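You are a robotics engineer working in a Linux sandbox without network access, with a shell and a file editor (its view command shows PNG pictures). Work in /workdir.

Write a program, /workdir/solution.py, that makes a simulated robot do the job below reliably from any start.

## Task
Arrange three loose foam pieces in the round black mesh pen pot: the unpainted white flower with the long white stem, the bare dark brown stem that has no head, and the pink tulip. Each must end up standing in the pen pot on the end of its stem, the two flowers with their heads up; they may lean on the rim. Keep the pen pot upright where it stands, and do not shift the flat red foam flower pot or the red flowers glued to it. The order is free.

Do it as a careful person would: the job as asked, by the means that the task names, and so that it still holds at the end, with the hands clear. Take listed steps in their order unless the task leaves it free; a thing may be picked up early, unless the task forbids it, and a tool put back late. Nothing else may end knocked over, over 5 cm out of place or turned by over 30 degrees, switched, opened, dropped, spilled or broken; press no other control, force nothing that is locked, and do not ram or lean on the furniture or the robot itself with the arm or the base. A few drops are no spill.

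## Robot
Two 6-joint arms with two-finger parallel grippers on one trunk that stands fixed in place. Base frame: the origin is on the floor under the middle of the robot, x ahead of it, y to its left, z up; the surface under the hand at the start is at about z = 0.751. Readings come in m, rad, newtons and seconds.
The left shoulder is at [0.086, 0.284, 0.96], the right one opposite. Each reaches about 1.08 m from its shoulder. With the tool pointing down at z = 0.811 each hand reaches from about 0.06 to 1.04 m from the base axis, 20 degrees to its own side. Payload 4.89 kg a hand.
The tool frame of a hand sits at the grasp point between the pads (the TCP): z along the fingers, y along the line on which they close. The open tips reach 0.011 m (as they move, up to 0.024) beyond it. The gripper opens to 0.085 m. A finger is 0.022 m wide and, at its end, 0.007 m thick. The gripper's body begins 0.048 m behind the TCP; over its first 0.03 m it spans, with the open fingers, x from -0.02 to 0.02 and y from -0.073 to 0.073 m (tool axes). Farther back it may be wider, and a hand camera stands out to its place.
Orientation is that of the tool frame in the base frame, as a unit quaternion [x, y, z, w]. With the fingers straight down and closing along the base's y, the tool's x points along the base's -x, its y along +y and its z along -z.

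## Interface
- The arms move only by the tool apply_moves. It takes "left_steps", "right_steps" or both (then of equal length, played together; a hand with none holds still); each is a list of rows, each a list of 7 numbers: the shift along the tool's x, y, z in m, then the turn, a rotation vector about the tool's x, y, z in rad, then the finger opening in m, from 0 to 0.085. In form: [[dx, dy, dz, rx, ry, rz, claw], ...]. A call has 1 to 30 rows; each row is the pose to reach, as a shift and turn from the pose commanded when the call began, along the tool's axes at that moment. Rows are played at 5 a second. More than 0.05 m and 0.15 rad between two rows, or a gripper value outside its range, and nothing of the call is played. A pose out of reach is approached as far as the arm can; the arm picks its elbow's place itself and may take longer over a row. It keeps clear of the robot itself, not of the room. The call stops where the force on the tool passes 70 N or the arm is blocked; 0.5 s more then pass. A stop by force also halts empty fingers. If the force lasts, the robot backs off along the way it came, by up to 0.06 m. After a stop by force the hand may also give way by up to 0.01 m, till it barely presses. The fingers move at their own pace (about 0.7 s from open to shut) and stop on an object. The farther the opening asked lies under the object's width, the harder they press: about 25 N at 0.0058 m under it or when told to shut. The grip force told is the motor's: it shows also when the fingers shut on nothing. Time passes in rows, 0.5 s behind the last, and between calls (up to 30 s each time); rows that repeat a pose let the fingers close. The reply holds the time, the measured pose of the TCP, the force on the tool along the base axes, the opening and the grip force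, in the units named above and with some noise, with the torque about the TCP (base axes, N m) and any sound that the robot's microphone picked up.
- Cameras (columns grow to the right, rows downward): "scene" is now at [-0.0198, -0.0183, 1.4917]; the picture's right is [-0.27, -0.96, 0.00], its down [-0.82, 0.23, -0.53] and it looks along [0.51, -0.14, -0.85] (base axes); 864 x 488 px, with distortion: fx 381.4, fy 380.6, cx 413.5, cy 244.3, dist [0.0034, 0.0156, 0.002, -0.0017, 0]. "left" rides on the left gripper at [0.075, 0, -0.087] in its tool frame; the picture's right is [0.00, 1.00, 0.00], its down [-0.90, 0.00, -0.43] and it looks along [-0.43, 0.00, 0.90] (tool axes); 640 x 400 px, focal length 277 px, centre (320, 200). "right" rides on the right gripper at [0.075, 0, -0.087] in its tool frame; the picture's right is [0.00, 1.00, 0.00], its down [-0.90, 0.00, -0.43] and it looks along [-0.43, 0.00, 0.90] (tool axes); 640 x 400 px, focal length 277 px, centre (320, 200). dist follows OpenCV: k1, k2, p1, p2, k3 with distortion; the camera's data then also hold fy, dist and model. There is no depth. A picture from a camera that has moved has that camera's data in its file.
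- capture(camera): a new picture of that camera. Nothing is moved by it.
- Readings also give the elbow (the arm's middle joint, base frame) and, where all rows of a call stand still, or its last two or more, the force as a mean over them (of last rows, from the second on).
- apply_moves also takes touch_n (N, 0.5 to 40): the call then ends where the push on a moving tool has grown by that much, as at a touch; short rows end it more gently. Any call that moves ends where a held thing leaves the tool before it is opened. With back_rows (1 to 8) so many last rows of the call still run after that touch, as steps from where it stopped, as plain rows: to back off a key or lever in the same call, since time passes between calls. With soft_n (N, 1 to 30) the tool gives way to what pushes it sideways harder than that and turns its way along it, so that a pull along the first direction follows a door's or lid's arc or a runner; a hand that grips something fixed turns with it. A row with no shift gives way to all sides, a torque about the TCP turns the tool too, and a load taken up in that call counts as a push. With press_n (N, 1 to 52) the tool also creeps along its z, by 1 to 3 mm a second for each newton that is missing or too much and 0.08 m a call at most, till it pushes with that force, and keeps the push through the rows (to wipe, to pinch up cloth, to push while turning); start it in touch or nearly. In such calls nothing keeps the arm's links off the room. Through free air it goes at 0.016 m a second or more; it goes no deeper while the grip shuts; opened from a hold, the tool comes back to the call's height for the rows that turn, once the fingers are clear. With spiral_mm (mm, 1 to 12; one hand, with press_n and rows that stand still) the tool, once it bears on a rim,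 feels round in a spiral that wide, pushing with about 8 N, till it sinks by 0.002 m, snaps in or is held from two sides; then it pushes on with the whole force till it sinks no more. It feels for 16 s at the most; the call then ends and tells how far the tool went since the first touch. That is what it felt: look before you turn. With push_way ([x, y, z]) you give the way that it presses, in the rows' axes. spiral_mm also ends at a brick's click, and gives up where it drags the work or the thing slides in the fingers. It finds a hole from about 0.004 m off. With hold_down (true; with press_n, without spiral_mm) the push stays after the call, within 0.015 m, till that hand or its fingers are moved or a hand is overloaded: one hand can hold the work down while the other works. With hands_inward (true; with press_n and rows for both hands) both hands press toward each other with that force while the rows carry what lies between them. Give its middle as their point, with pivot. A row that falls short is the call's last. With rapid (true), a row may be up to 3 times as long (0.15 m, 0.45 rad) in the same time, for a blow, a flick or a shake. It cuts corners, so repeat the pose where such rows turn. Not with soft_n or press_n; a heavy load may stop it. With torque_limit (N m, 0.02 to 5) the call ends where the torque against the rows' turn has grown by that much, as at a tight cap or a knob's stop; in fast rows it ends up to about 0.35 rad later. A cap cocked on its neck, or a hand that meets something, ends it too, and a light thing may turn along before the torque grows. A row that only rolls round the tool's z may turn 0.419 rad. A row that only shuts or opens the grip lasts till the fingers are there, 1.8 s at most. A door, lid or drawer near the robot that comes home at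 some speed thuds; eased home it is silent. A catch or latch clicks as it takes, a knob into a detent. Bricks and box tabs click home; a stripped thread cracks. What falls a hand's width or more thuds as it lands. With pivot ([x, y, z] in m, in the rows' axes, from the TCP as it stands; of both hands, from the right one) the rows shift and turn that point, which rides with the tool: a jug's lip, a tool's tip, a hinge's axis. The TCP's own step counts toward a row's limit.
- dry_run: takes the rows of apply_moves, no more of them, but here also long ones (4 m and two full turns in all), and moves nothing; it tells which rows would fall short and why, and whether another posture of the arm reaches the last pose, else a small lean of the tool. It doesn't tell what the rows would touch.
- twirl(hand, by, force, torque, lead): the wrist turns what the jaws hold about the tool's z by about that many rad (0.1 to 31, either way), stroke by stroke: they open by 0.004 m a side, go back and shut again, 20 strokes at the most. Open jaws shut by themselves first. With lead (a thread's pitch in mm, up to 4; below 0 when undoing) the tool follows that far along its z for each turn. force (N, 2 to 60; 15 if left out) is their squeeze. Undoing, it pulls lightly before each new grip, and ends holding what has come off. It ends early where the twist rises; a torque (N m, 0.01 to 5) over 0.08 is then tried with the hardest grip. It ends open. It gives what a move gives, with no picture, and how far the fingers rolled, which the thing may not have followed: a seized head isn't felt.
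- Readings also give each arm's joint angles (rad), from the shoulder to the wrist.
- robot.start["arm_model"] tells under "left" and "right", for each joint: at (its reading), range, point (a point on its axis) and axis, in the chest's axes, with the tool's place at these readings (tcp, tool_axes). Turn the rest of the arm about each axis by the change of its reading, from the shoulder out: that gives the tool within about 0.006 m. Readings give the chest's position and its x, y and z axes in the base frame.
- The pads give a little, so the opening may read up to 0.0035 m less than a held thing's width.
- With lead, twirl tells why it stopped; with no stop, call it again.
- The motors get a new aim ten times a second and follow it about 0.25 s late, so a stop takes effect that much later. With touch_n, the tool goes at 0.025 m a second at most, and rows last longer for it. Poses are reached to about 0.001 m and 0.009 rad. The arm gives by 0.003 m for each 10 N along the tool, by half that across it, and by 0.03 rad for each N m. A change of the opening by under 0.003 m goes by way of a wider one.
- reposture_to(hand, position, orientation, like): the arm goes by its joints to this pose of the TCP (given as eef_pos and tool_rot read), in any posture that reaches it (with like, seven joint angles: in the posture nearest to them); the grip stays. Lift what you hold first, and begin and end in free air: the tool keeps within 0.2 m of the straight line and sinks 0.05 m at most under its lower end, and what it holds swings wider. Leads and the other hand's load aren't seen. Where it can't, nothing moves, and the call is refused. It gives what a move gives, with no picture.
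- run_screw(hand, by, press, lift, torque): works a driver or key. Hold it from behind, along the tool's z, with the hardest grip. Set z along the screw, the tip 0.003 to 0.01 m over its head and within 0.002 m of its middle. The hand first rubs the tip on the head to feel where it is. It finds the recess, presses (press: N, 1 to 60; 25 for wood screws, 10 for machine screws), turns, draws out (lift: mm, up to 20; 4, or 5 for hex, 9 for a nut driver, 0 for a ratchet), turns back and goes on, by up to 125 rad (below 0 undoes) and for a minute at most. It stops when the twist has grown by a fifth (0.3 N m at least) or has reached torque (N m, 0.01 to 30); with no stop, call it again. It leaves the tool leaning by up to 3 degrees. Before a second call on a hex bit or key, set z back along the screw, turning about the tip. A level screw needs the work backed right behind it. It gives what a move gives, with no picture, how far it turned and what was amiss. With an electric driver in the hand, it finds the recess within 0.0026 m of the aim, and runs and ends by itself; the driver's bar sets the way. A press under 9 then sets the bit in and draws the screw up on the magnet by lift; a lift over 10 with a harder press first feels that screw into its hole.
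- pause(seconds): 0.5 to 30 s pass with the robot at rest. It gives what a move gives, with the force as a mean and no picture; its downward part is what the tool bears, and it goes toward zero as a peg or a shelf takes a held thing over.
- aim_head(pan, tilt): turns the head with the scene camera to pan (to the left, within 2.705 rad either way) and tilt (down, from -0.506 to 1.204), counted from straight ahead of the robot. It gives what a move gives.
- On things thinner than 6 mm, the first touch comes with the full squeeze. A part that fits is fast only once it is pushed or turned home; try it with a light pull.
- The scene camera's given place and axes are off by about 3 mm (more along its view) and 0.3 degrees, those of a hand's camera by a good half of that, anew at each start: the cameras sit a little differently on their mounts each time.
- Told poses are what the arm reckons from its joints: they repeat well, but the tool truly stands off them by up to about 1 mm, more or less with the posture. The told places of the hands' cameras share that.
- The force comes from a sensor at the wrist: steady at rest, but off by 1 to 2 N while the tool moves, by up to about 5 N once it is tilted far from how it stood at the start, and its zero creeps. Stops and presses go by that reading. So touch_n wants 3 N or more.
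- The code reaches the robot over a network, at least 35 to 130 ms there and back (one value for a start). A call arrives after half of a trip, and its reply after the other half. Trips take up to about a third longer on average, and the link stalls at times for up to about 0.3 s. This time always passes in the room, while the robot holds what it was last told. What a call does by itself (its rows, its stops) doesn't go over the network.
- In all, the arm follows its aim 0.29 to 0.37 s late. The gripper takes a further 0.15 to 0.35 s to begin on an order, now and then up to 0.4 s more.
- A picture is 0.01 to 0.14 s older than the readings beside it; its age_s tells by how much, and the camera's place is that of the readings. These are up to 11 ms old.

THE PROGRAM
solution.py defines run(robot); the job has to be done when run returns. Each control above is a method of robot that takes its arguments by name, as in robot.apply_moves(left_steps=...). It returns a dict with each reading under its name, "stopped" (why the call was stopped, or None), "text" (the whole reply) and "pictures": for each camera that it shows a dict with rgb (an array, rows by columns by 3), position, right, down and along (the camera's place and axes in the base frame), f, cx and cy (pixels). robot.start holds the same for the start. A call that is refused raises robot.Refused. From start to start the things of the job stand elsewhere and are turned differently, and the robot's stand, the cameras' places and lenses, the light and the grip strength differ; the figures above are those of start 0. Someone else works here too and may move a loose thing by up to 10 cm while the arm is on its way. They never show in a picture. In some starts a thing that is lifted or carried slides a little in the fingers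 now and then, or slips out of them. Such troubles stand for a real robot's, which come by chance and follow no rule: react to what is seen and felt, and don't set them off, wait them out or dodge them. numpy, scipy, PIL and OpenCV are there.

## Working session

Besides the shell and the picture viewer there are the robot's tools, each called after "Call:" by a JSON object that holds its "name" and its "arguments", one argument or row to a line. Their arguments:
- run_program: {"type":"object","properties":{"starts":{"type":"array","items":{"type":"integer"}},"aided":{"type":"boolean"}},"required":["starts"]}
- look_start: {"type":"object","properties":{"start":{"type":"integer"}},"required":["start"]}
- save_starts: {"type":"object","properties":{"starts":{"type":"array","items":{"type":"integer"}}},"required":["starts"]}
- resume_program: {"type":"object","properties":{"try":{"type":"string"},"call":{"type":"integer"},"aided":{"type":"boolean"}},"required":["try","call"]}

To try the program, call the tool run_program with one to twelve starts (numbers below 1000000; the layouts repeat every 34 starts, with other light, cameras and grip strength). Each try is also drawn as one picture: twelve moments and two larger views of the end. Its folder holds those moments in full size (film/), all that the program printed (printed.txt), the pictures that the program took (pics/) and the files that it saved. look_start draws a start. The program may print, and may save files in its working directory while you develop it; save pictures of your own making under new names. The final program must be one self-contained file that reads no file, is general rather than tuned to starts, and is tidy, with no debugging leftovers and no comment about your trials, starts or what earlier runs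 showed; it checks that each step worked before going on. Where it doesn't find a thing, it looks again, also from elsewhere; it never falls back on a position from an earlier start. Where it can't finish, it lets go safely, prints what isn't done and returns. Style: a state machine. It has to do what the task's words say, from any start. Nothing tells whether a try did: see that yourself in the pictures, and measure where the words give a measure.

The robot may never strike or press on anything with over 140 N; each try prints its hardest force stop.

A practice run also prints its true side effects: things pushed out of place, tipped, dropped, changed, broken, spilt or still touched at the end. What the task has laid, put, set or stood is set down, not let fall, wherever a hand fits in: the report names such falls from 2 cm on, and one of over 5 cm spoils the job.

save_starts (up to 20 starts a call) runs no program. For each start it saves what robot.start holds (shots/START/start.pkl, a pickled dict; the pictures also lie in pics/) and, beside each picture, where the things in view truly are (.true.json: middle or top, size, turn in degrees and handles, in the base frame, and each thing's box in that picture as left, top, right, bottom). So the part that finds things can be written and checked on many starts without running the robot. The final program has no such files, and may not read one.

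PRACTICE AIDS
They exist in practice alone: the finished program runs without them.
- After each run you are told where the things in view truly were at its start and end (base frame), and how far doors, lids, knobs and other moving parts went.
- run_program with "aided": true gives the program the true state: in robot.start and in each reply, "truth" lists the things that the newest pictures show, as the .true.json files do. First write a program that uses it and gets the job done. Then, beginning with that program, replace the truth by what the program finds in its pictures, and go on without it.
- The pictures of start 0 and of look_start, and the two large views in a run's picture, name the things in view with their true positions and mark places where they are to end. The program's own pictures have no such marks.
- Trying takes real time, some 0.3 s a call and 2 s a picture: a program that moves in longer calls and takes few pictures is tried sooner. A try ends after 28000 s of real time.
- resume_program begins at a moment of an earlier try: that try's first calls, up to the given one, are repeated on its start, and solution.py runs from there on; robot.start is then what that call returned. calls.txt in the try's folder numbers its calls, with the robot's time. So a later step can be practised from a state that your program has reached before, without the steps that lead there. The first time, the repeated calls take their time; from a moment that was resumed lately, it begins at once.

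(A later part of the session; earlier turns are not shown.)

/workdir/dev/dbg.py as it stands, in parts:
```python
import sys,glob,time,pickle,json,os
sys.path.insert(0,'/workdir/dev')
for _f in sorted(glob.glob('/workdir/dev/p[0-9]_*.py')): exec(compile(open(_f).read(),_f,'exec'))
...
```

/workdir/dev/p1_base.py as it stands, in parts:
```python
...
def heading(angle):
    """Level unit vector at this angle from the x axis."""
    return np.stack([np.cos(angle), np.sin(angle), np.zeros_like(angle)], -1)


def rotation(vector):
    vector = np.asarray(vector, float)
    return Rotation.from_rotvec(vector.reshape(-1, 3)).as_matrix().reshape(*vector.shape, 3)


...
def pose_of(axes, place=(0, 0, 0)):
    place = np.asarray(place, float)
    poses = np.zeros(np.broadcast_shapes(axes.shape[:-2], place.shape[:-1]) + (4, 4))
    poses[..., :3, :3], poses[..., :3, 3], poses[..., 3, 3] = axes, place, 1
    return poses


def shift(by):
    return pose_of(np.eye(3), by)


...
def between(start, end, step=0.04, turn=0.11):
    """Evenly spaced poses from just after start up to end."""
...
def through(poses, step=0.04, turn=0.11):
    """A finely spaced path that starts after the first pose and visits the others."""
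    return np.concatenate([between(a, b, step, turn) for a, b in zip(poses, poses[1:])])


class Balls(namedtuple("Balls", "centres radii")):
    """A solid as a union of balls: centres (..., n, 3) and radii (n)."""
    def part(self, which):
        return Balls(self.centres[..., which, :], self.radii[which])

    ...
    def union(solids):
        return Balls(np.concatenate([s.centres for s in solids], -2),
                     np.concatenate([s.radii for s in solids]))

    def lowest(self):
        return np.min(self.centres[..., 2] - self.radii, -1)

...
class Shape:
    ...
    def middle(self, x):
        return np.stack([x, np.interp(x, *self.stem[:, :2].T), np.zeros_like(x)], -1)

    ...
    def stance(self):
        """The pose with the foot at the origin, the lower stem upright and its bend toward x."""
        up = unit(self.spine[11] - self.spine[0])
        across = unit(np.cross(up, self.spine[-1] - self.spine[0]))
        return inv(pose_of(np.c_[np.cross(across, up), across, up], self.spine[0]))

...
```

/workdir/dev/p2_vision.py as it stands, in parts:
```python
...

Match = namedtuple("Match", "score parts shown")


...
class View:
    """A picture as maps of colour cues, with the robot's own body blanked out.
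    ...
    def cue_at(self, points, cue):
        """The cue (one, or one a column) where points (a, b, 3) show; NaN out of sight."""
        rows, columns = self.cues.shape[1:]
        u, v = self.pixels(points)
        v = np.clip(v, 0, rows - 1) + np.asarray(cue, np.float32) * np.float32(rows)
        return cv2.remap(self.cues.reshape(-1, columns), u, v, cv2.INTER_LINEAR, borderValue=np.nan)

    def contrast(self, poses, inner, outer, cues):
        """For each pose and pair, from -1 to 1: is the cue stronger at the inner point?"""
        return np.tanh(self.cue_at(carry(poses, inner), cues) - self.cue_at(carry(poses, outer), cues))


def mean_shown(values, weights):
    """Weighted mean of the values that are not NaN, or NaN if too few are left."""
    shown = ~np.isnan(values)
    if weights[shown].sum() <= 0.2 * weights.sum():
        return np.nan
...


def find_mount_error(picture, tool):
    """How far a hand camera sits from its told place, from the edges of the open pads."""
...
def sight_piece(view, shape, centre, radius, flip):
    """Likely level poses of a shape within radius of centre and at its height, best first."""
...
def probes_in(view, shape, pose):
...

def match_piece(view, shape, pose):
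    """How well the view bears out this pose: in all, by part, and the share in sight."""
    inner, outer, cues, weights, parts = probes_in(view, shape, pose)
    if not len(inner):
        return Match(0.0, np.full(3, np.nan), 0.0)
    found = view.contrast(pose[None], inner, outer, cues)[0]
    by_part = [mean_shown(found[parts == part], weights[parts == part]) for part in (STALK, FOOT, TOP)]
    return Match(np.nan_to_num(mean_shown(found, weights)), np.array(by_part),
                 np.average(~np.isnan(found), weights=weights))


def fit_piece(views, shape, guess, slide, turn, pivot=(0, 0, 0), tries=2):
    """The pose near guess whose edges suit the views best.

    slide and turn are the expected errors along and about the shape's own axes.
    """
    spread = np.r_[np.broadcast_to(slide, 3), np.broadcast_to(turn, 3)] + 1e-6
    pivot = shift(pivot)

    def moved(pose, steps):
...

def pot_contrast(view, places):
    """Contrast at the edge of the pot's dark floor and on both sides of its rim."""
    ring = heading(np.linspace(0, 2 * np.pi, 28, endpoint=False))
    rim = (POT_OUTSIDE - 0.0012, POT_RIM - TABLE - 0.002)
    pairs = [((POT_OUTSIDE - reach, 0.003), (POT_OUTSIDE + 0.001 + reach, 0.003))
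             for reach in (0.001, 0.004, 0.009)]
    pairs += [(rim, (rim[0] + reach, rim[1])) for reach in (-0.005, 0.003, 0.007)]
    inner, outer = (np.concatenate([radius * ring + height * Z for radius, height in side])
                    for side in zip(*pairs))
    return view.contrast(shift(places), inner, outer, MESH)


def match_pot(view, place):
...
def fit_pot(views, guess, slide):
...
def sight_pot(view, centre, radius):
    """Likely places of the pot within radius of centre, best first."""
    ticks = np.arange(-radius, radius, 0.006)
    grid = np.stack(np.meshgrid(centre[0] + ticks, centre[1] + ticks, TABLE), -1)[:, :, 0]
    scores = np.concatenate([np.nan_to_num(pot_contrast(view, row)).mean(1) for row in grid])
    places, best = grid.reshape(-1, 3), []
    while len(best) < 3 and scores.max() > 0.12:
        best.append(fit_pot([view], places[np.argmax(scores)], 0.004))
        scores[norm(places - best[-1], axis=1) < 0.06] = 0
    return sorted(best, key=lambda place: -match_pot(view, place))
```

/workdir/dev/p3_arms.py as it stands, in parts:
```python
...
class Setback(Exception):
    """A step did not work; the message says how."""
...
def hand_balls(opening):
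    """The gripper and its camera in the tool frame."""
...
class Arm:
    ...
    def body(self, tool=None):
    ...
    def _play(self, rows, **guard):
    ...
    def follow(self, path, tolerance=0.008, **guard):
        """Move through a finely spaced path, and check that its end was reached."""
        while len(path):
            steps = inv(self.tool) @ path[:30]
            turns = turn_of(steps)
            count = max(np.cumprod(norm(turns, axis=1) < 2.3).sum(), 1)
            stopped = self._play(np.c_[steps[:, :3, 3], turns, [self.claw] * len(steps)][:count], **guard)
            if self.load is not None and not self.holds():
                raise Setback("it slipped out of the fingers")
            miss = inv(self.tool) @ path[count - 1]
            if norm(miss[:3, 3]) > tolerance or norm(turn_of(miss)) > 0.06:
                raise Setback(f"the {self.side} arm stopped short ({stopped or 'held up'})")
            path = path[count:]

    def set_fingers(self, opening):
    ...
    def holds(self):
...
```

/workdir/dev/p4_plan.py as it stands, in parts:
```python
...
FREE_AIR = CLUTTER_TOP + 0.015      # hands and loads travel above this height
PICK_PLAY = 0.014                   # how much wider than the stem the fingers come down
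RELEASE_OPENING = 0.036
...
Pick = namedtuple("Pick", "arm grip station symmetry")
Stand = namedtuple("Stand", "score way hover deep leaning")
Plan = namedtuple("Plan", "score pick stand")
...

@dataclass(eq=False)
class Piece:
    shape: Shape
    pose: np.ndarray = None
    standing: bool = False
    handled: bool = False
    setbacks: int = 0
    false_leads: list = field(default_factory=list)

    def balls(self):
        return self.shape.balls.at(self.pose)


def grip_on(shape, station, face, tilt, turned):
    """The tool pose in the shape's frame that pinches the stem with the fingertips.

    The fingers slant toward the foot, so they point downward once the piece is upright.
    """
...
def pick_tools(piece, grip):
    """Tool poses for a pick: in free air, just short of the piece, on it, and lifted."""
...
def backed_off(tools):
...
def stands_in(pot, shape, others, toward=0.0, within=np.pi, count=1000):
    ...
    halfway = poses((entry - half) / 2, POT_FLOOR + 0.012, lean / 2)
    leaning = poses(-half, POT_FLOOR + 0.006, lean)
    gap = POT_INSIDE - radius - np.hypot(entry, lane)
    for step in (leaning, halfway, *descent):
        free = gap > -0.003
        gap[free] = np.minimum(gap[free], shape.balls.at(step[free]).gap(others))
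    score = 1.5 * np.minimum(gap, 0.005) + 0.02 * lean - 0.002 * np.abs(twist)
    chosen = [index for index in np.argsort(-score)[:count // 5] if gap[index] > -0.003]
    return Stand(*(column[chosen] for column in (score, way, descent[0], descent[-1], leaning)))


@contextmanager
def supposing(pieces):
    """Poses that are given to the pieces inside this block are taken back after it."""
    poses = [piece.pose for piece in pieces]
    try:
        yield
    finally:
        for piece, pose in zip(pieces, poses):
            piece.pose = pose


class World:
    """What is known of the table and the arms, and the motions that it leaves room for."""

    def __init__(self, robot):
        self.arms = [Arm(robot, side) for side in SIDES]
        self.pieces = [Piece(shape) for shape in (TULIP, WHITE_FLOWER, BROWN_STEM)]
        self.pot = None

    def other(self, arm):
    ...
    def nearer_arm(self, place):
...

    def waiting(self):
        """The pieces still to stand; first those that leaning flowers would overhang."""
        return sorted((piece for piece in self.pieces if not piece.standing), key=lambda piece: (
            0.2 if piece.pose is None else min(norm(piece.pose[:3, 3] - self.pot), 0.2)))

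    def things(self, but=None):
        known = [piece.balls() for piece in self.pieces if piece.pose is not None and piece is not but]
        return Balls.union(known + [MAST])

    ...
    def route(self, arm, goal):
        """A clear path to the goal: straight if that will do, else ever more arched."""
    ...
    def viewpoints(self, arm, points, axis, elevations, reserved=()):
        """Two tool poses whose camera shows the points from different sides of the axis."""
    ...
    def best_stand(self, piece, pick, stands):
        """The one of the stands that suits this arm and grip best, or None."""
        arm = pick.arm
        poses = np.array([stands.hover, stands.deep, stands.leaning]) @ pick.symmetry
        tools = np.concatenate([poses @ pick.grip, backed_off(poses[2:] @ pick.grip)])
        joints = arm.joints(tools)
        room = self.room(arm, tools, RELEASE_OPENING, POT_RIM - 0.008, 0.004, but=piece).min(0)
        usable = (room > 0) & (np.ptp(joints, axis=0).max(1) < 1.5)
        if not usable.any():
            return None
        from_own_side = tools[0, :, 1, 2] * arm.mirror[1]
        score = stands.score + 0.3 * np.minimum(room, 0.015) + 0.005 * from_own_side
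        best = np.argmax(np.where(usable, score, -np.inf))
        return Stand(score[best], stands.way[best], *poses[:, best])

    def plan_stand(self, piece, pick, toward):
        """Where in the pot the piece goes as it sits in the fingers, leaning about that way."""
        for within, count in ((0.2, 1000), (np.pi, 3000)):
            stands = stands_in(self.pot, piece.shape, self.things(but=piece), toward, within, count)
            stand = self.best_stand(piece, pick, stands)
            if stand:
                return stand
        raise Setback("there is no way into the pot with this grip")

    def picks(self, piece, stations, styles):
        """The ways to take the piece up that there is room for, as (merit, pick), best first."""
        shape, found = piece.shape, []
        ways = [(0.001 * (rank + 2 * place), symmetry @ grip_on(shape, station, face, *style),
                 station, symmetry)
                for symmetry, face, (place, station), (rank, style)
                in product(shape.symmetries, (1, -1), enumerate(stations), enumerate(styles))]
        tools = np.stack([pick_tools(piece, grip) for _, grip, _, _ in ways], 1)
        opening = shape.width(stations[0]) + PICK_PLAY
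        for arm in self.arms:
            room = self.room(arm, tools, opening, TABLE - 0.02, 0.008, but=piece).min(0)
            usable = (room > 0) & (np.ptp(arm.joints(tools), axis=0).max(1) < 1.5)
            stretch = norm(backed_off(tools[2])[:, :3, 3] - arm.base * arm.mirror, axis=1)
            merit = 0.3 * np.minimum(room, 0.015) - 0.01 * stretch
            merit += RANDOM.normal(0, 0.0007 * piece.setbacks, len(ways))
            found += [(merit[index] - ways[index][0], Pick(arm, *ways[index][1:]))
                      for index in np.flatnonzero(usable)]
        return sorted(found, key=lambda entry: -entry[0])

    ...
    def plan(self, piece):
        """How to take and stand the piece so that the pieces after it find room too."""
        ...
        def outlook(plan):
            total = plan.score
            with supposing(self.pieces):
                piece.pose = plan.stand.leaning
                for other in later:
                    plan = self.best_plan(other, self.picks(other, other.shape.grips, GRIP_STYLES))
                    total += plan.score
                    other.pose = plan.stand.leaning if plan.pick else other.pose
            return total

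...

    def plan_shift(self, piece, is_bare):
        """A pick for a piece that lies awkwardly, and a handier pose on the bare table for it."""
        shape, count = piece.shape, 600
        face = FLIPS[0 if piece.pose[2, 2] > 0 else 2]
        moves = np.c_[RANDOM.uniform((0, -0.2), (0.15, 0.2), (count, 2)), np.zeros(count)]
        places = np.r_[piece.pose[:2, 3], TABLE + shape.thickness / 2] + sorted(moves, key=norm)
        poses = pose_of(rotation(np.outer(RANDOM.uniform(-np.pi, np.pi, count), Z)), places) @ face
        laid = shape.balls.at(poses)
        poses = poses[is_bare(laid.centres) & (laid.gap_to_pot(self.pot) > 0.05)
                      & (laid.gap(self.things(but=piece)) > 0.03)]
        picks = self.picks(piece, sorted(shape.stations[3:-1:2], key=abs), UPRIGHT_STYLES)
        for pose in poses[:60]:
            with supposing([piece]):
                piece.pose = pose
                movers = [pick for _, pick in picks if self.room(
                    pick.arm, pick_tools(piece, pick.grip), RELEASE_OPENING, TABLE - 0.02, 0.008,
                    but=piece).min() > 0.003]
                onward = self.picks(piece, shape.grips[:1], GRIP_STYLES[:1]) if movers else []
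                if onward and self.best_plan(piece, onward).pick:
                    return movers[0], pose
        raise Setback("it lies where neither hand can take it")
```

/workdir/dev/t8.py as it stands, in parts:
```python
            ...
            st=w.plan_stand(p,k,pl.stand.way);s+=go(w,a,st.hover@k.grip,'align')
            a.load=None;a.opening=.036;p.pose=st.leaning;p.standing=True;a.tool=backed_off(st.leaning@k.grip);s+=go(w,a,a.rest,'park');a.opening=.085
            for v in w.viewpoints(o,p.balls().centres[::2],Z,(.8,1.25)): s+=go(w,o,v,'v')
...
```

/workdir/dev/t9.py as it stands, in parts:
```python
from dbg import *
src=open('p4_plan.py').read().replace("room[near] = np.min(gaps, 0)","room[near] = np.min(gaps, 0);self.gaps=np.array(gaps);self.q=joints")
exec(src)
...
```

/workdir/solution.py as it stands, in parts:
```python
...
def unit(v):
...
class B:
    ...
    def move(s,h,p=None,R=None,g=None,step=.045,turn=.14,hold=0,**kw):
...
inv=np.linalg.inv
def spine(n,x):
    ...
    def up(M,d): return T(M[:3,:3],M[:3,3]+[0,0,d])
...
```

```bash
cd /workdir/dev; python3 - <<'E'
s=open('p2_vision.py').read()
s=s.replace('Match = namedtuple("Match", "score parts shown")\n','Sighting = namedtuple("Sighting", "rating pose")\nUNSEEN = Sighting(0.0, None)\n')
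a=s.index("def match_piece");b=s.index("def fit_piece")
s=s[:a]+'''def match_piece(view, shape, pose):
    """The mean contrast along the stalk, the foot and the top; NaN for a part out of sight."""
    inner, outer, cues, weights, parts = probes_in(view, shape, pose)
    found = view.contrast(pose[None], inner, outer, cues)[0] if len(inner) else weights
    return [mean_shown(found[parts == part], weights[parts == part]) for part in (STALK, FOOT, TOP)]


def rate_stalk(views, shape, pose):
    """The stalk's contrast in the worst of the views that show it."""
    return np.nan_to_num(np.fmin.reduce([match_piece(view, shape, pose)[STALK] for view in views]))


def rate(views, shape, pose, ends):
    """From 0 to 1, how surely the views show both the stalk and these ends at this pose."""
    clearest = np.nan_to_num(np.fmax.reduce([match_piece(view, shape, pose) for view in views]))
    return np.sqrt(max(rate_stalk(views, shape, pose), 0) * max(clearest[ends].min(), 0))


'''+s[b:]
a=s.index("def pot_contrast")
s=s[:a]+'''def find_lying(views, shape, centre, radius, any_face, doubted=()):
    """Search round centre for a shape that lies flat on the table or askew on other things."""
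    beds = [(TABLE + shape.thickness / 2, (0.005, 0.004, 0), (0, 0, 0.03), 1.0),
            (TABLE + 0.048, (0.006, 0.006, 0.01), (0.3, 0.06, 0.04), 0.92)]
    if any_face:
        beds.append((TABLE + 0.025, (0.008, 0.008, 0.012), (0.3, 0.15, 0.05), 0.92))
    ends, best = [TOP] if len(shape.head) else [FOOT, TOP], UNSEEN
    for (height, slide, turn, weight), flip in product(beds, FLIPS[[0, 2][:1 + any_face]]):
        for guess in sight_piece(views[-1], shape, np.r_[centre[:2], height], radius, flip):
            pose = fit_piece(views, shape, guess, slide, turn, tries=len(views))
            doubts = sum(norm((pose - other)[:2, 3]) < 0.05 for other in doubted)
            rating = weight * 0.75 ** doubts * rate(views, shape, pose, ends)
            if rating > best.rating:
                best = Sighting(rating, pose)
    return best


def fit_held(views, shape, guess, station, slack=1):
    """The pose of a gripped shape, which can slide and swivel between the pads."""
    return fit_piece(views, shape, guess, (0.005 * slack, 0.0008, 0.002), (0.05, 0.06 * slack, 0.015),
                     shape.middle(station), tries=2 * slack)


def lower_end(shape, pose):
    """The middle of the end that the shape would stand on, and the part opposite."""
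    foot, top = carry(pose, shape.spine[[0, -1]])
    return (top, FOOT) if top[2] < foot[2] and not len(shape.head) else (foot, TOP)


def find_standing(views, shape, guess, pot):
    """Search for a shape that has settled in the pot, ever farther from where it was left."""
    foot, upper = lower_end(shape, guess)
    pivot = shape.spine[8 if upper == TOP else -9]
    best = UNSEEN
    for attempt in range(30):
        wild = min(attempt / 12, 1)
        swing = shift(pot) @ pose_of(rotation(RANDOM.normal(0, 0.04 * attempt) * Z)) @ shift(-pot)
        along = unit(guess[:3, 3] - foot)
        sink = rotation(unit(np.cross(Z, along)) * wild * RANDOM.uniform() * (0.65 - np.arccos(along[2])))
        twist = rotation(RANDOM.normal(0, 0.7 * wild) * along)
        start = swing @ shift(foot) @ pose_of(sink @ twist) @ shift(-foot) @ guess
        pose = fit_piece(views, shape, start, (0.005, 0.006, 0.006), (0.3, 0.08, 0.08), pivot, tries=1)
        pose = fit_piece(views, shape, pose, (0.008, 0.002, 0.002), (0.3, 0.02, 0.02), pivot, tries=1)
        rating = rate(views, shape, pose, [upper])
        if rating > best.rating:
            best = Sighting(rating, pose)
        if attempt >= 3 and best.rating > 0.7 - 0.015 * attempt:
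            break
    return best


'''+s[a:]
open('p2_vision.py','w').write(s)

s=open('p4_plan.py').read()
a=s.index("@contextmanager");b=s.index("class World")
s=s[:a]+s[b:]
s=s.replace('''@dataclass(eq=False)
class Piece:''','''class Status(Enum):
    LOOSE = auto()
    UNCHECKED = auto()
    STANDING = auto()


@dataclass(eq=False)
class Piece:''').replace("    standing: bool = False\n","    status: Status = Status.LOOSE\n")
s=s.replace('''        return sorted((piece for piece in self.pieces if not piece.standing), key=lambda piece: (
''','''        loose = [piece for piece in self.pieces if piece.status is Status.LOOSE]
        return sorted(loose, key=lambda piece: (
''')
s=s.replace('''    def things(self, but=None):''','''    @contextmanager
    def supposing(self):
        """Inside this block the arms count as parked; poses given to pieces are undone after it."""
        poses, tools = [piece.pose for piece in self.pieces], [arm.tool for arm in self.arms]
        for arm in self.arms:
            arm.tool = arm.rest
        try:
            yield
        finally:
            for piece, pose in zip(self.pieces, poses):
                piece.pose = pose
            for arm, tool in zip(self.arms, tools):
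                arm.tool = tool

    def things(self, but=None):''')
s=s.replace("with supposing(self.pieces):","with self.supposing():").replace("with supposing([piece]):","with self.supposing():")
s=s.replace("                 station, symmetry)\n","                 station * symmetry[0, 0], symmetry)\n")
open('p4_plan.py','w').write(s)
s=open('t8.py').read().replace("p.standing=True","p.status=Status.STANDING");open('t8.py','w').write(s)
E
cat > p5_job.py <<'E'
# ----------------------------------------------------------------- state machine

WORK_AREA = (np.array([0.5, 0, TABLE]), 0.68)    # centre and radius of what the hands reach
GLIMPSED, RECOGNISED = 0.25, 0.4                 # ratings of a sighting
STALK_SEEN, POT_SEEN = 0.22, 0.12                # least contrasts
SQUEEZE = (9, 14, 23)                            # N: least, wanted, most that foam bears
GRIP_STIFFNESS = 4800                            # N for each m under the width
TOUCH = 5                                        # N
SETBACKS_A_PIECE, SETBACKS_IN_ALL = 10, 28


class State(Enum):
    PREPARE = auto()
    FIND_POT = auto()
    SURVEY = auto()
    SEARCH = auto()
    INSPECT = auto()
    APPROACH = auto()
    GRIP = auto()
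    CARRY = auto()
    AIM = auto()
    LOWER = auto()
    RELEASE = auto()
    LAY_DOWN = auto()
    VERIFY = auto()
    RECOVER = auto()
    FINISH = auto()
    DONE = auto()


class Job:
    """Each state is the method of its name; it returns the next state or raises Setback."""

    def __init__(self, robot):
        self.robot, self.world = robot, World(robot)
        self.mount_errors = {"scene": np.zeros(3)}
        self.setbacks = 0
        self.piece = self.pick = self.stand = self.bed = self.overview = None
        self.views = []

    def run(self):
        state = State.PREPARE
        while state is not State.DONE:
            try:
                state = getattr(self, state.name.lower())()
            except (Setback, self.robot.Refused) as trouble:
                print(f"{state.name}{f' ({self.piece.shape.name})' if self.piece else ''}: {trouble}")
                self.setbacks += 1
                if self.piece:
                    self.piece.setbacks += 1
                state = State.RECOVER if self.setbacks < SETBACKS_IN_ALL else State.FINISH

    # States

    def prepare(self):
        for arm in self.world.arms:
            self.mount_errors[arm.side] = find_mount_error(self.robot.start["pictures"][arm.side], arm.tool)
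        self.robot.aim_head(pan=0.0, tilt=1.0)
        return State.FIND_POT

    def find_pot(self):
        """Sight the pot from afar, then measure its place from close by."""
        self.park(*self.world.arms)
        for view, centre, radius in self.outlooks():
            for guess in sight_pot(view, centre, radius)[:2]:
                views = self.look_twice(self.world.nearer_arm(guess), pot_points(guess), Z, (0.85, 1.2))
                place = find_pot_near(views, guess)
                if place is not None:
                    self.world.move_pot(place)
                    return State.SURVEY
                self.park(*self.world.arms)
        raise Setback("the pen pot is not to be seen")

    def survey(self):
        """See where things lie now, and choose the next piece."""
        world = self.world
        if any(piece.status is Status.UNCHECKED for piece in world.pieces):
            return State.VERIFY
        hopeful = [piece for piece in world.waiting() if piece.setbacks < SETBACKS_A_PIECE]
        if not hopeful:
            return State.FINISH
        self.park(*world.arms)
        self.overview = self.look("scene")
        for piece in hopeful:
            areas = [WORK_AREA] if piece.pose is None else [(piece.pose[:3, 3], 0.03), WORK_AREA]
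            for area in areas:
                seen = find_lying([self.overview], piece.shape, *area, piece.handled, piece.false_leads)
                if seen.rating > RECOGNISED:
                    break
            piece.pose = seen.pose if seen.rating > GLIMPSED else None
        self.piece = next(piece for piece in world.waiting() if piece in hopeful)
        place = find_pot_near([self.overview], world.pot)
        if place is not None and norm(place - world.pot) > 0.02:
            self.find_pot()
        return State.SEARCH if self.piece.pose is None else State.INSPECT

    def search(self):
        """Look from elsewhere for a piece that the survey did not show."""
        piece = self.piece
        for view, centre, radius in self.outlooks():
            seen = find_lying([view], piece.shape, centre, radius, True, piece.false_leads)
            if seen.rating > RECOGNISED:
                piece.pose = seen.pose
                self.park(*self.world.arms)
                return State.INSPECT
        if piece.handled:
            self.suspect_in_pot(piece)
        raise Setback("it is not to be seen on the table")

    def inspect(self):
        """Measure the piece's pose with a hand camera."""
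        piece = self.piece
        place, axis = piece.pose[:3, 3], piece.pose[:3, 0]
        self.views = self.look_twice(self.world.nearer_arm(place), piece.balls().centres, axis, (0.95, 1.4))
        seen = find_lying(self.views, piece.shape, place, 0.14, piece.handled or piece.pose[2, 2] < 0)
        if seen.rating < RECOGNISED:
            piece.false_leads.append(piece.pose)
            piece.pose = None
            raise Setback("a closer look does not show it there")
        piece.pose = seen.pose
        return State.APPROACH

    def approach(self):
        """Plan the grip and bring the fingers over the stem, watching that it stays put."""
        world, piece = self.world, self.piece
        with world.supposing():
            (_, self.pick, self.stand), self.bed = world.plan(piece), piece.pose
            if self.pick is None:
                self.pick, self.bed = world.plan_shift(piece, self.overview)
        arm = self.pick.arm
        self.park(world.other(arm))
        arm.set_fingers(piece.shape.width(self.pick.station) + PICK_PLAY)
        self.travel(arm, pick_tools(piece, self.pick.grip)[0])
        self.check_unmoved(arm, piece)
        arm.follow(between(arm.tool, pick_tools(piece, self.pick.grip)[1], 0.015))
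        self.check_unmoved(arm, piece)
        return State.GRIP

    def grip(self):
        """Close on the stem with just enough force, and lift it."""
        piece, (arm, grip, station, _) = self.piece, self.pick
        _, _, on, lifted = pick_tools(piece, grip)
        arm.follow(between(arm.tool, on, 0.004), tolerance=0.003, touch_n=TOUCH)
        least, wanted, most = SQUEEZE
        width = piece.shape.width(station)
        arm.set_fingers(width - wanted / GRIP_STIFFNESS)
        for _ in range(3):
            if not least <= arm.squeeze <= most:
                arm.set_fingers(arm.claw - min((wanted - arm.squeeze) / GRIP_STIFFNESS, 0.0015))
        if not arm.holds() or abs(arm.opening - width) > 0.004:
            raise Setback("the fingers did not close on its stem")
        arm.load, piece.pose, piece.handled = piece.shape.balls.at(inv(grip)), None, True
        arm.follow(between(arm.tool, lifted, 0.012))
        return State.CARRY if self.stand else State.LAY_DOWN

    def carry(self):
        """Bring the piece upright over the pot."""
        arm = self.pick.arm
        self.park(self.world.other(arm))
        self.stand = self.world.plan_stand(self.piece, self.pick, self.stand.way)
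        if self.stand is None:
            raise Setback("there is no way into the pot with this grip")
        self.travel(arm, self.stand.hover @ self.pick.grip)
        return State.AIM

    def aim(self):
        """With the free hand's camera, measure the pot and how the piece sits in the fingers."""
        world, shape, stand = self.world, self.piece.shape, self.stand
        arm, grip, station, symmetry = self.pick
        ahead = [stand.deep @ grip, stand.leaning @ grip, backed_off(stand.leaning @ grip)]
        reserved = [arm.body(tool) for tool in ahead] + [shape.balls.at(stand.leaning)]
        points = np.r_[carry(stand.hover @ symmetry, shape.spine[:13:2]), pot_points(world.pot)]
        views = self.look_twice(world.other(arm), points, Z, (0.5, 1.0), reserved)
        self.measure_pot(views)
        views.append(self.look(arm.side))
        for slack in (1, 4):
            pose = fit_held(views, shape, arm.tool @ inv(grip), station, slack)
            if rate_stalk(views, shape, pose) > 2 * STALK_SEEN:
                break
        if rate_stalk(views, shape, pose) < STALK_SEEN:
            raise Setback("it does not show clearly in the fingers")
        self.pick = self.pick._replace(grip=inv(pose) @ arm.tool)
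        arm.load = shape.balls.at(inv(self.pick.grip))
        stand = world.plan_stand(self.piece, self.pick, stand.way)
        if stand is None:
            raise Setback("there is no way into the pot from here")
        self.stand = stand
        return State.LOWER

    def lower(self):
        """Lower the piece into the pot and lean it over to the rim."""
        arm, grip = self.pick.arm, self.pick.grip
        self.travel(arm, self.stand.hover @ grip)
        self.check_aim()
        arm.follow(between(arm.tool, self.stand.deep @ grip, 0.005), tolerance=0.004, touch_n=TOUCH)
        self.check_aim()
        arm.follow(through([arm.tool, self.stand.halfway @ grip, self.stand.leaning @ grip], 0.005),
                   touch_n=TOUCH)
        return State.RELEASE

    def release(self):
        arm, piece = self.pick.arm, self.piece
        piece.status = Status.UNCHECKED
        self.let_go(arm, RELEASE_OPENING)
        arm.follow(between(arm.tool, backed_off(arm.tool), 0.01))
        return State.VERIFY

    def lay_down(self):
        """Lay the held piece on its bed: where it was taken from, or a handier place."""
        arm, piece = self.pick.arm, self.piece
        _, near, on, lifted = pick_tools(Piece(piece.shape, self.bed), self.pick.grip)
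        self.travel(arm, lifted)
        arm.follow(between(arm.tool, near, 0.012))
        arm.follow(between(arm.tool, shift(0.001 * Z) @ on, 0.003), tolerance=0.018, touch_n=TOUCH)
        self.let_go(arm, arm.opening + PICK_PLAY)
        arm.follow(through([arm.tool, near, lifted], 0.015))
        piece.setbacks += 1
        return State.SURVEY

    def verify(self):
        """See whether each piece left in the pot stands on its floor with the top up."""
        world = self.world
        potted = [piece for piece in world.pieces if piece.status is not Status.LOOSE]
        observer = world.other(self.pick.arm)
        self.park(self.pick.arm)
        points = np.concatenate([piece.balls().centres[::3] for piece in potted] + [pot_points(world.pot)])
        views = self.look_twice(observer, points, Z, (0.75, 1.2))
        self.measure_pot(views)
        for piece in potted:
            seen = find_standing(views, piece.shape, piece.pose, world.pot)
            piece.pose = seen.pose if seen.rating > RECOGNISED else None
            piece.status = Status.STANDING if world.stands(piece) else Status.LOOSE
        for piece in potted:
            if piece.status is Status.LOOSE and piece.pose is not None and piece.setbacks < SETBACKS_A_PIECE:
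                print(f"The {piece.shape.name} does not stand properly and is taken up again.")
                self.piece, self.views = piece, views
                piece.setbacks += 1
                return State.APPROACH
        return State.SURVEY

    def recover(self):
        """Get both hands into free air and go on from what they hold."""
        world = self.world
        for arm in world.arms:
            if arm.load is not None and not arm.holds():
                arm.load = None
                if norm((arm.tool[:3, 3] - world.pot)[:2]) < 0.1 and arm.tool[2, 3] > POT_RIM:
                    self.suspect_in_pot(self.piece)
            self.withdraw(arm)
        if any(arm.load is not None for arm in world.arms):
            return State.CARRY if self.stand and self.piece.setbacks % 5 else State.LAY_DOWN
        return State.FIND_POT if world.pot is None else State.SURVEY

    def finish(self):
        for arm in self.world.arms:
            for step in (self.withdraw, self.empty, self.park):
                try:
                    step(arm)
                except (Setback, self.robot.Refused) as trouble:
                    print(f"FINISH: {trouble}")
        undone = [piece.shape.name for piece in self.world.pieces if piece.status is not Status.STANDING]
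        print(f"Not done. Not seen standing in the pen pot: {', '.join(undone)}." if undone
              else "All three pieces stand in the pen pot.")
        return State.DONE

    # Looking

    def look(self, camera):
        picture = self.robot.capture(camera=camera)["pictures"][camera]
        return View(picture, self.mount_errors[camera], Balls.union([arm.body() for arm in self.world.arms]))

    def look_twice(self, arm, points, axis, elevations, reserved=()):
        """Views of the points from two sides of the axis."""
        for retries in (2, 1, 0):
            try:
                views = []
                for tool in self.world.viewpoints(arm, points, axis, elevations, reserved):
                    self.travel(arm, tool)
                    views.append(self.look(arm.side))
                return views
            except Setback:
                if not retries:
                    raise

    def outlooks(self):
        """Views of the table with the area that each covers: from the head, then the hands."""
        yield self.look("scene"), *WORK_AREA
        for across, ahead in ((-0.35, 0.45), (-0.05, 0.65), (0.05, 0.45), (0.4, 0.45)):
            centre = np.array([ahead, across, TABLE])
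            arm = self.world.nearer_arm(centre)
            self.park(self.world.other(arm))
            ring = centre + 0.25 * heading(np.arange(12) * np.pi / 6)
            for view in self.look_twice(arm, ring, X, (1.0, 1.45)):
                yield view, centre, 0.35

    def measure_pot(self, views):
        place = find_pot_near(views, self.world.pot)
        if place is None:
            raise Setback("the pen pot does not show clearly")
        self.world.move_pot(place)

    def check_unmoved(self, arm, piece):
        """Confirm from the hand's present place that the piece has stayed, and refine its pose."""
        view, shape = self.look(arm.side), piece.shape
        pose = fit_piece(self.views + [view], shape, piece.pose, *piece.leeway(),
                         shape.middle(self.pick.station))
        stalk, *ends = match_piece(view, shape, pose)
        if not stalk > STALK_SEEN or np.fmax.reduce(ends) < STALK_SEEN / 2:
            raise Setback("it has been moved")
        self.views.append(view)
        piece.pose = pose

    def check_aim(self):
        """Confirm that the pot has stayed and that the piece has not slid in the fingers."""
        shape, (arm, grip, station, _) = self.piece.shape, self.pick
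        views = [self.look(self.world.other(arm).side), self.look(arm.side)]
        place = find_pot_near(views[:1], self.world.pot)
        if place is not None and norm(place - self.world.pot) > 0.006:
            raise Setback("the pen pot has moved")
        believed = arm.tool @ inv(grip)
        pose = fit_held(views, shape, believed, station, slack=2)
        gain = rate_outline(views, shape, pose) - rate_outline(views, shape, believed)
        if gain > 0.06 and norm(lower_end(shape, pose)[0] - lower_end(shape, believed)[0]) > 0.005:
            raise Setback("it has slid in the fingers")

    def suspect_in_pot(self, piece):
        """Have the pot checked for a piece that has gone missing."""
        leaning = pose_of(rotation(0.5 * Y), (-0.028, 0, POT_FLOOR + 0.004 - TABLE)) @ piece.shape.stance()
        piece.pose = pose_of(rotation(RANDOM.uniform(-np.pi, np.pi) * Z), self.world.pot) @ leaning
        piece.status = Status.UNCHECKED

    # Moving

    def travel(self, arm, goal):
        arm.follow(self.world.route(arm, goal))

    def park(self, *arms):
        for arm in arms:
            if norm((arm.tool - arm.rest)[:3, 3]) > 0.02:
                self.travel(arm, arm.rest)
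            if arm.claw < WIDE_OPEN and arm.load is None:
                arm.set_fingers(WIDE_OPEN)

    def let_go(self, arm, opening):
        """Ease the grip first, so that the piece settles between the fingers."""
        arm.load, self.piece.pose = None, arm.tool @ inv(self.pick.grip)
        arm.set_fingers(arm.opening + 0.005)
        arm.set_fingers(opening)

    def withdraw(self, arm):
        """Rise into free air, if the hand or its load is down among the things."""
        hand = hand_balls(arm.opening)
        lack = FREE_AIR - min(part.at(arm.tool).lowest() for part in (hand, arm.load or hand))
        if arm.load is None and arm.squeeze > 2:
            arm.set_fingers(arm.opening + PICK_PLAY)
        if lack > 0:
            arm.follow(between(arm.tool, shift((lack + 0.01) * Z) @ arm.tool, 0.012))

    def empty(self, arm):
        if arm.load is not None:
            self.lay_down()


def run(robot):
    Job(robot).run()
E
python3 - <<'E'
import os;os.chdir('/workdir/dev')
s=open('p2_vision.py').read()
s=s.replace('''def rate(views,''','''def rate_outline(views, shape, pose):
    """The mean contrast of all the parts that the views show."""
    found = np.array([match_piece(view, shape, pose) for view in views])
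    return np.nan_to_num(mean_shown(found, np.broadcast_to((3, 1, 1), found.shape)))


def rate(views,''')
s+='''def find_pot_near(views, guess):
    """The pot's place at or near the guess, or None unless all the views show it."""
    places = [fit_pot(views, place, 0.004) for place in [guess, *sight_pot(views[-1], guess, 0.13)]]
    scores = np.array([min(match_pot(view, place) for view in views) for place in places])
    scores[0] *= 1.3
    return places[scores.argmax()] if scores.max() > POT_SEEN else None


def pot_points(place):
    ring = place + POT_OUTSIDE * heading(np.arange(4) * np.pi / 2)
    return np.r_[ring, ring + (POT_RIM - TABLE) * Z]


'''
s=s.replace('UNSEEN = Sighting(0.0, None)\n','''UNSEEN = Sighting(0.0, None)
GLIMPSED, RECOGNISED = 0.25, 0.4    # ratings of a sighting
STALK_SEEN, POT_SEEN = 0.22, 0.12   # least contrasts
''').replace("scores.max() > 0.12:","scores.max() > POT_SEEN:")
open('p2_vision.py','w').write(s)
s=open('p5_job.py').read()
s=s.replace('''GLIMPSED, RECOGNISED = 0.25, 0.4                 # ratings of a sighting
STALK_SEEN, POT_SEEN = 0.22, 0.12                # least contrasts
''','')
open('p5_job.py','w').write(s)
s=open('p4_plan.py').read()
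s=s.replace('"score way hover deep leaning"','"score way hover deep halfway leaning"').replace("descent[0], descent[-1], leaning)","descent[0], descent[-1], halfway, leaning)")
s=s.replace("np.array([stands.hover, stands.deep, stands.leaning]) @ pick.symmetry","np.array([stands.hover, stands.deep, stands.halfway, stands.leaning]) @ pick.symmetry").replace("backed_off(poses[2:] @ pick.grip)","backed_off(poses[-1:] @ pick.grip)")
s=s.replace('''            if stand:
                return stand
        raise Setback("there is no way into the pot with this grip")''','''            if stand:
                return stand
        return None''')
s=s.replace('''        return self.shape.balls.at(self.pose)
''','''        return self.shape.balls.at(self.pose)

    def leeway(self):
        """The slide and turn by which a measured pose may be off; the table keeps it level."""
        askew = abs(self.pose[2, 2]) < 0.99999
        return (0.002, 0.0015, 0.0015 * askew), (0.05 * askew, 0.01 * askew, 0.01)
''')
s=s.replace('''    def waiting(self):''','''    def move_pot(self, place):
        """Note the pot's place; what stands in it goes along with a real move."""
        for piece in self.pieces:
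            if piece.status is not Status.LOOSE and norm(place - self.pot) > 0.003:
                piece.pose = shift(place - self.pot) @ piece.pose
        self.pot = place

    def stands(self, piece):
        if piece.pose is None:
            return False
        foot = lower_end(piece.shape, piece.pose)[0]
        return (norm((foot - self.pot)[:2]) < POT_OUTSIDE and foot[2] < POT_FLOOR + 0.02
                and unit(piece.pose[:3, 3] - foot)[2] > 0.65)

    def waiting(self):''')
s=s.replace("def plan_shift(self, piece, is_bare):","def plan_shift(self, piece, view):")
s=s.replace('''        poses = poses[is_bare(laid.centres) & (laid''','''        vacated = norm(laid.centres[:, :, None] - piece.balls().centres, axis=-1).min(-1) < 0.02
        bare = (vacated | (view.cue_at(laid.centres, WOOD) > 0.3)).all(1)
        poses = poses[bare & (laid''')
open('p4_plan.py','w').write(s)
s=open('p3_arms.py').read()
s=s.replace('''            steps = inv(self.tool) @ path[:30]
''','''            steps = inv(self.tool) @ path[:29]
''').replace('''            stopped = self._play(np.c_[steps[:, :3, 3], turns, [self.claw] * len(steps)][:count], **guard)
''','''            rows = np.c_[steps[:, :3, 3], turns, [self.claw] * len(steps)][:count]
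            stopped = self._play([*rows, rows[-1]], **guard)
''')
open('p3_arms.py','w').write(s)
E
cat > trace.py <<'E'


# ---- development tracing (not part of the final program)
import pickle, time, functools
np.set_printoptions(precision=3, suppress=True, linewidth=220)
LOG = []; TRUE = {}; NPIC = [0]; CLOCK = [0]
NAMES = {"pink tulip": "foam tulip", "white flower": "unpainted foam flower", "brown stem": "foam stem"}
def _err(shape, pose):
    t = TRUE.get(NAMES[shape.name])
    if pose is None: return "None"
    s = f"at {pose[:3,3]} ax {pose[:3,0].round(2)} n {pose[:3,2].round(2)}"
    return s + (f" ERR {((pose[:3,3]-t['centre'])*1000).round(1)}" if t and 'centre' in t else "")
class Spy:
    def __init__(s, r): s.r = r; s.start = r.start; s.Refused = r.Refused; s.n = 0
    def __getattr__(s, k):
        def f(**kw):
            o = getattr(s.r, k)(**kw); s.n += 1; NPIC[0] = s.n
            for t in o.get("truth", []) or []: TRUE[t["name"]] = t
            if k == "apply_moves":
                h = "left" if "left_steps" in kw else "right"; CLOCK[0] = o["clock"]
                print(f"      #{s.n} {h[0]} {len(kw[h+'_steps'])} {o[h+'_eef_pos']} o {o[h+'_opening']} {o[h+'_finger_force']} F {o[h+'_contact_force']} q {o[h+'_joint angles']}", o["stopped"] or "", [l for l in o["text"].splitlines() if "sound" in l.lower() or "short" in l.lower()] or "")
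            return o
        return f
_vi = View.__init__
def _view(self, picture, mount_error=(0, 0, 0), body=None):
    _vi(self, picture, mount_error, body)
    self.id = NPIC[0]
    if body is not None:
        p = dict(picture); p["rgb"] = cv2.imencode(".png", np.asarray(p["rgb"], np.uint8))[1]
        LOG.append(("view", self.id, p, np.array(mount_error), tuple(body), {k: TRUE.get(k) for k in [*NAMES.values(), "pen pot"]}))
View.__init__ = _view
def _wrap(name):
    f = globals()[name]
    def g(views, *a, **k):
        t = time.process_time(); r = f(views, *a, **k); t = time.process_time() - t; ids = [v.id for v in views]
        if name == "find_pot_near":
            tr = TRUE.get("pen pot"); tr = tr and tr.get("centre", tr.get("top"))
            print("   ", name, ids, r, "" if r is None else np.array([match_pot(v, r) for v in views]), f"ERR {((r[:2]-tr[:2])*1000).round(1)}" if tr and r is not None else "")
            LOG.append((name, ids, None, a, k, r))
        else:
            pose = r.pose if isinstance(r, Sighting) else r
            print("   ", name, ids, a[0].name, f"{r.rating:.2f}" if isinstance(r, Sighting) else f"foot moved {((lower_end(a[0], r)[0]-lower_end(a[0], a[1])[0])*1000).round(1)} gain {rate_outline(views, a[0], r)-rate_outline(views, a[0], a[1]):.2f}", _err(a[0], pose),
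                  "" if pose is None else np.array([match_piece(v, a[0], pose) for v in views]).round(2).tolist(),
                  f"foot {((lower_end(a[0], pose)[0]-a[2])*1000).round()}" if name == "find_standing" and pose is not None else "", f"{t:.1f}s")
            LOG.append((name, ids, a[0].name, [tuple(x) if isinstance(x, Balls) else x for x in a[1:]], k, pose))
        return r
    globals()[name] = g
for _n in ("find_lying", "fit_held", "find_standing", "find_pot_near"): _wrap(_n)
def _state(name):
    f = getattr(Job, name)
    def g(self, *a):
        print(f"== {name} t={CLOCK[0]} cpu={time.process_time():.0f}")
        try: return f(self, *a)
        finally:
            if name == "check_unmoved":
                print("    ", _err(self.piece.shape, self.piece.pose), np.round(match_piece(self.views[-1], self.piece.shape, self.piece.pose), 2))
                LOG.append((name, [NPIC[0]], self.piece.shape.name, [], {}, self.piece.pose))
            if name in ("approach", "aim") and self.stand and self.pick:
                k = self.pick; print(f"    plan {k.arm.side} tilt {np.arccos(abs(k.grip[2,2])):.2f} A{int((k.symmetry@k.grip)[0,0]>0)} st {k.station} score {self.stand.score*1000:.1f} way {np.degrees(self.stand.way):.0f} lean at {self.stand.leaning[:3,3]}")
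            if name == "prepare": print(self.mount_errors)
    setattr(Job, name, g)
for _n in [s.name.lower() for s in State][:-1] + ["check_unmoved"]: _state(_n)
def run(robot):
    try: Job(Spy(robot)).run()
    finally: pickle.dump(LOG, open("log.pkl", "wb"))
E
mv trace.py tracing.txt
cat > build.sh <<'E'
cd /workdir/dev; cat p[1-5]_*.py > ../solution.py; [ "$1" = final ] || cat tracing.txt >> ../solution.py; python3 -c "import sys;sys.dont_write_bytecode=True;sys.path.insert(0,'..');import solution"; wc -l ../solution.py
E
bash build.sh
```

```text
1452 ../solution.py
```

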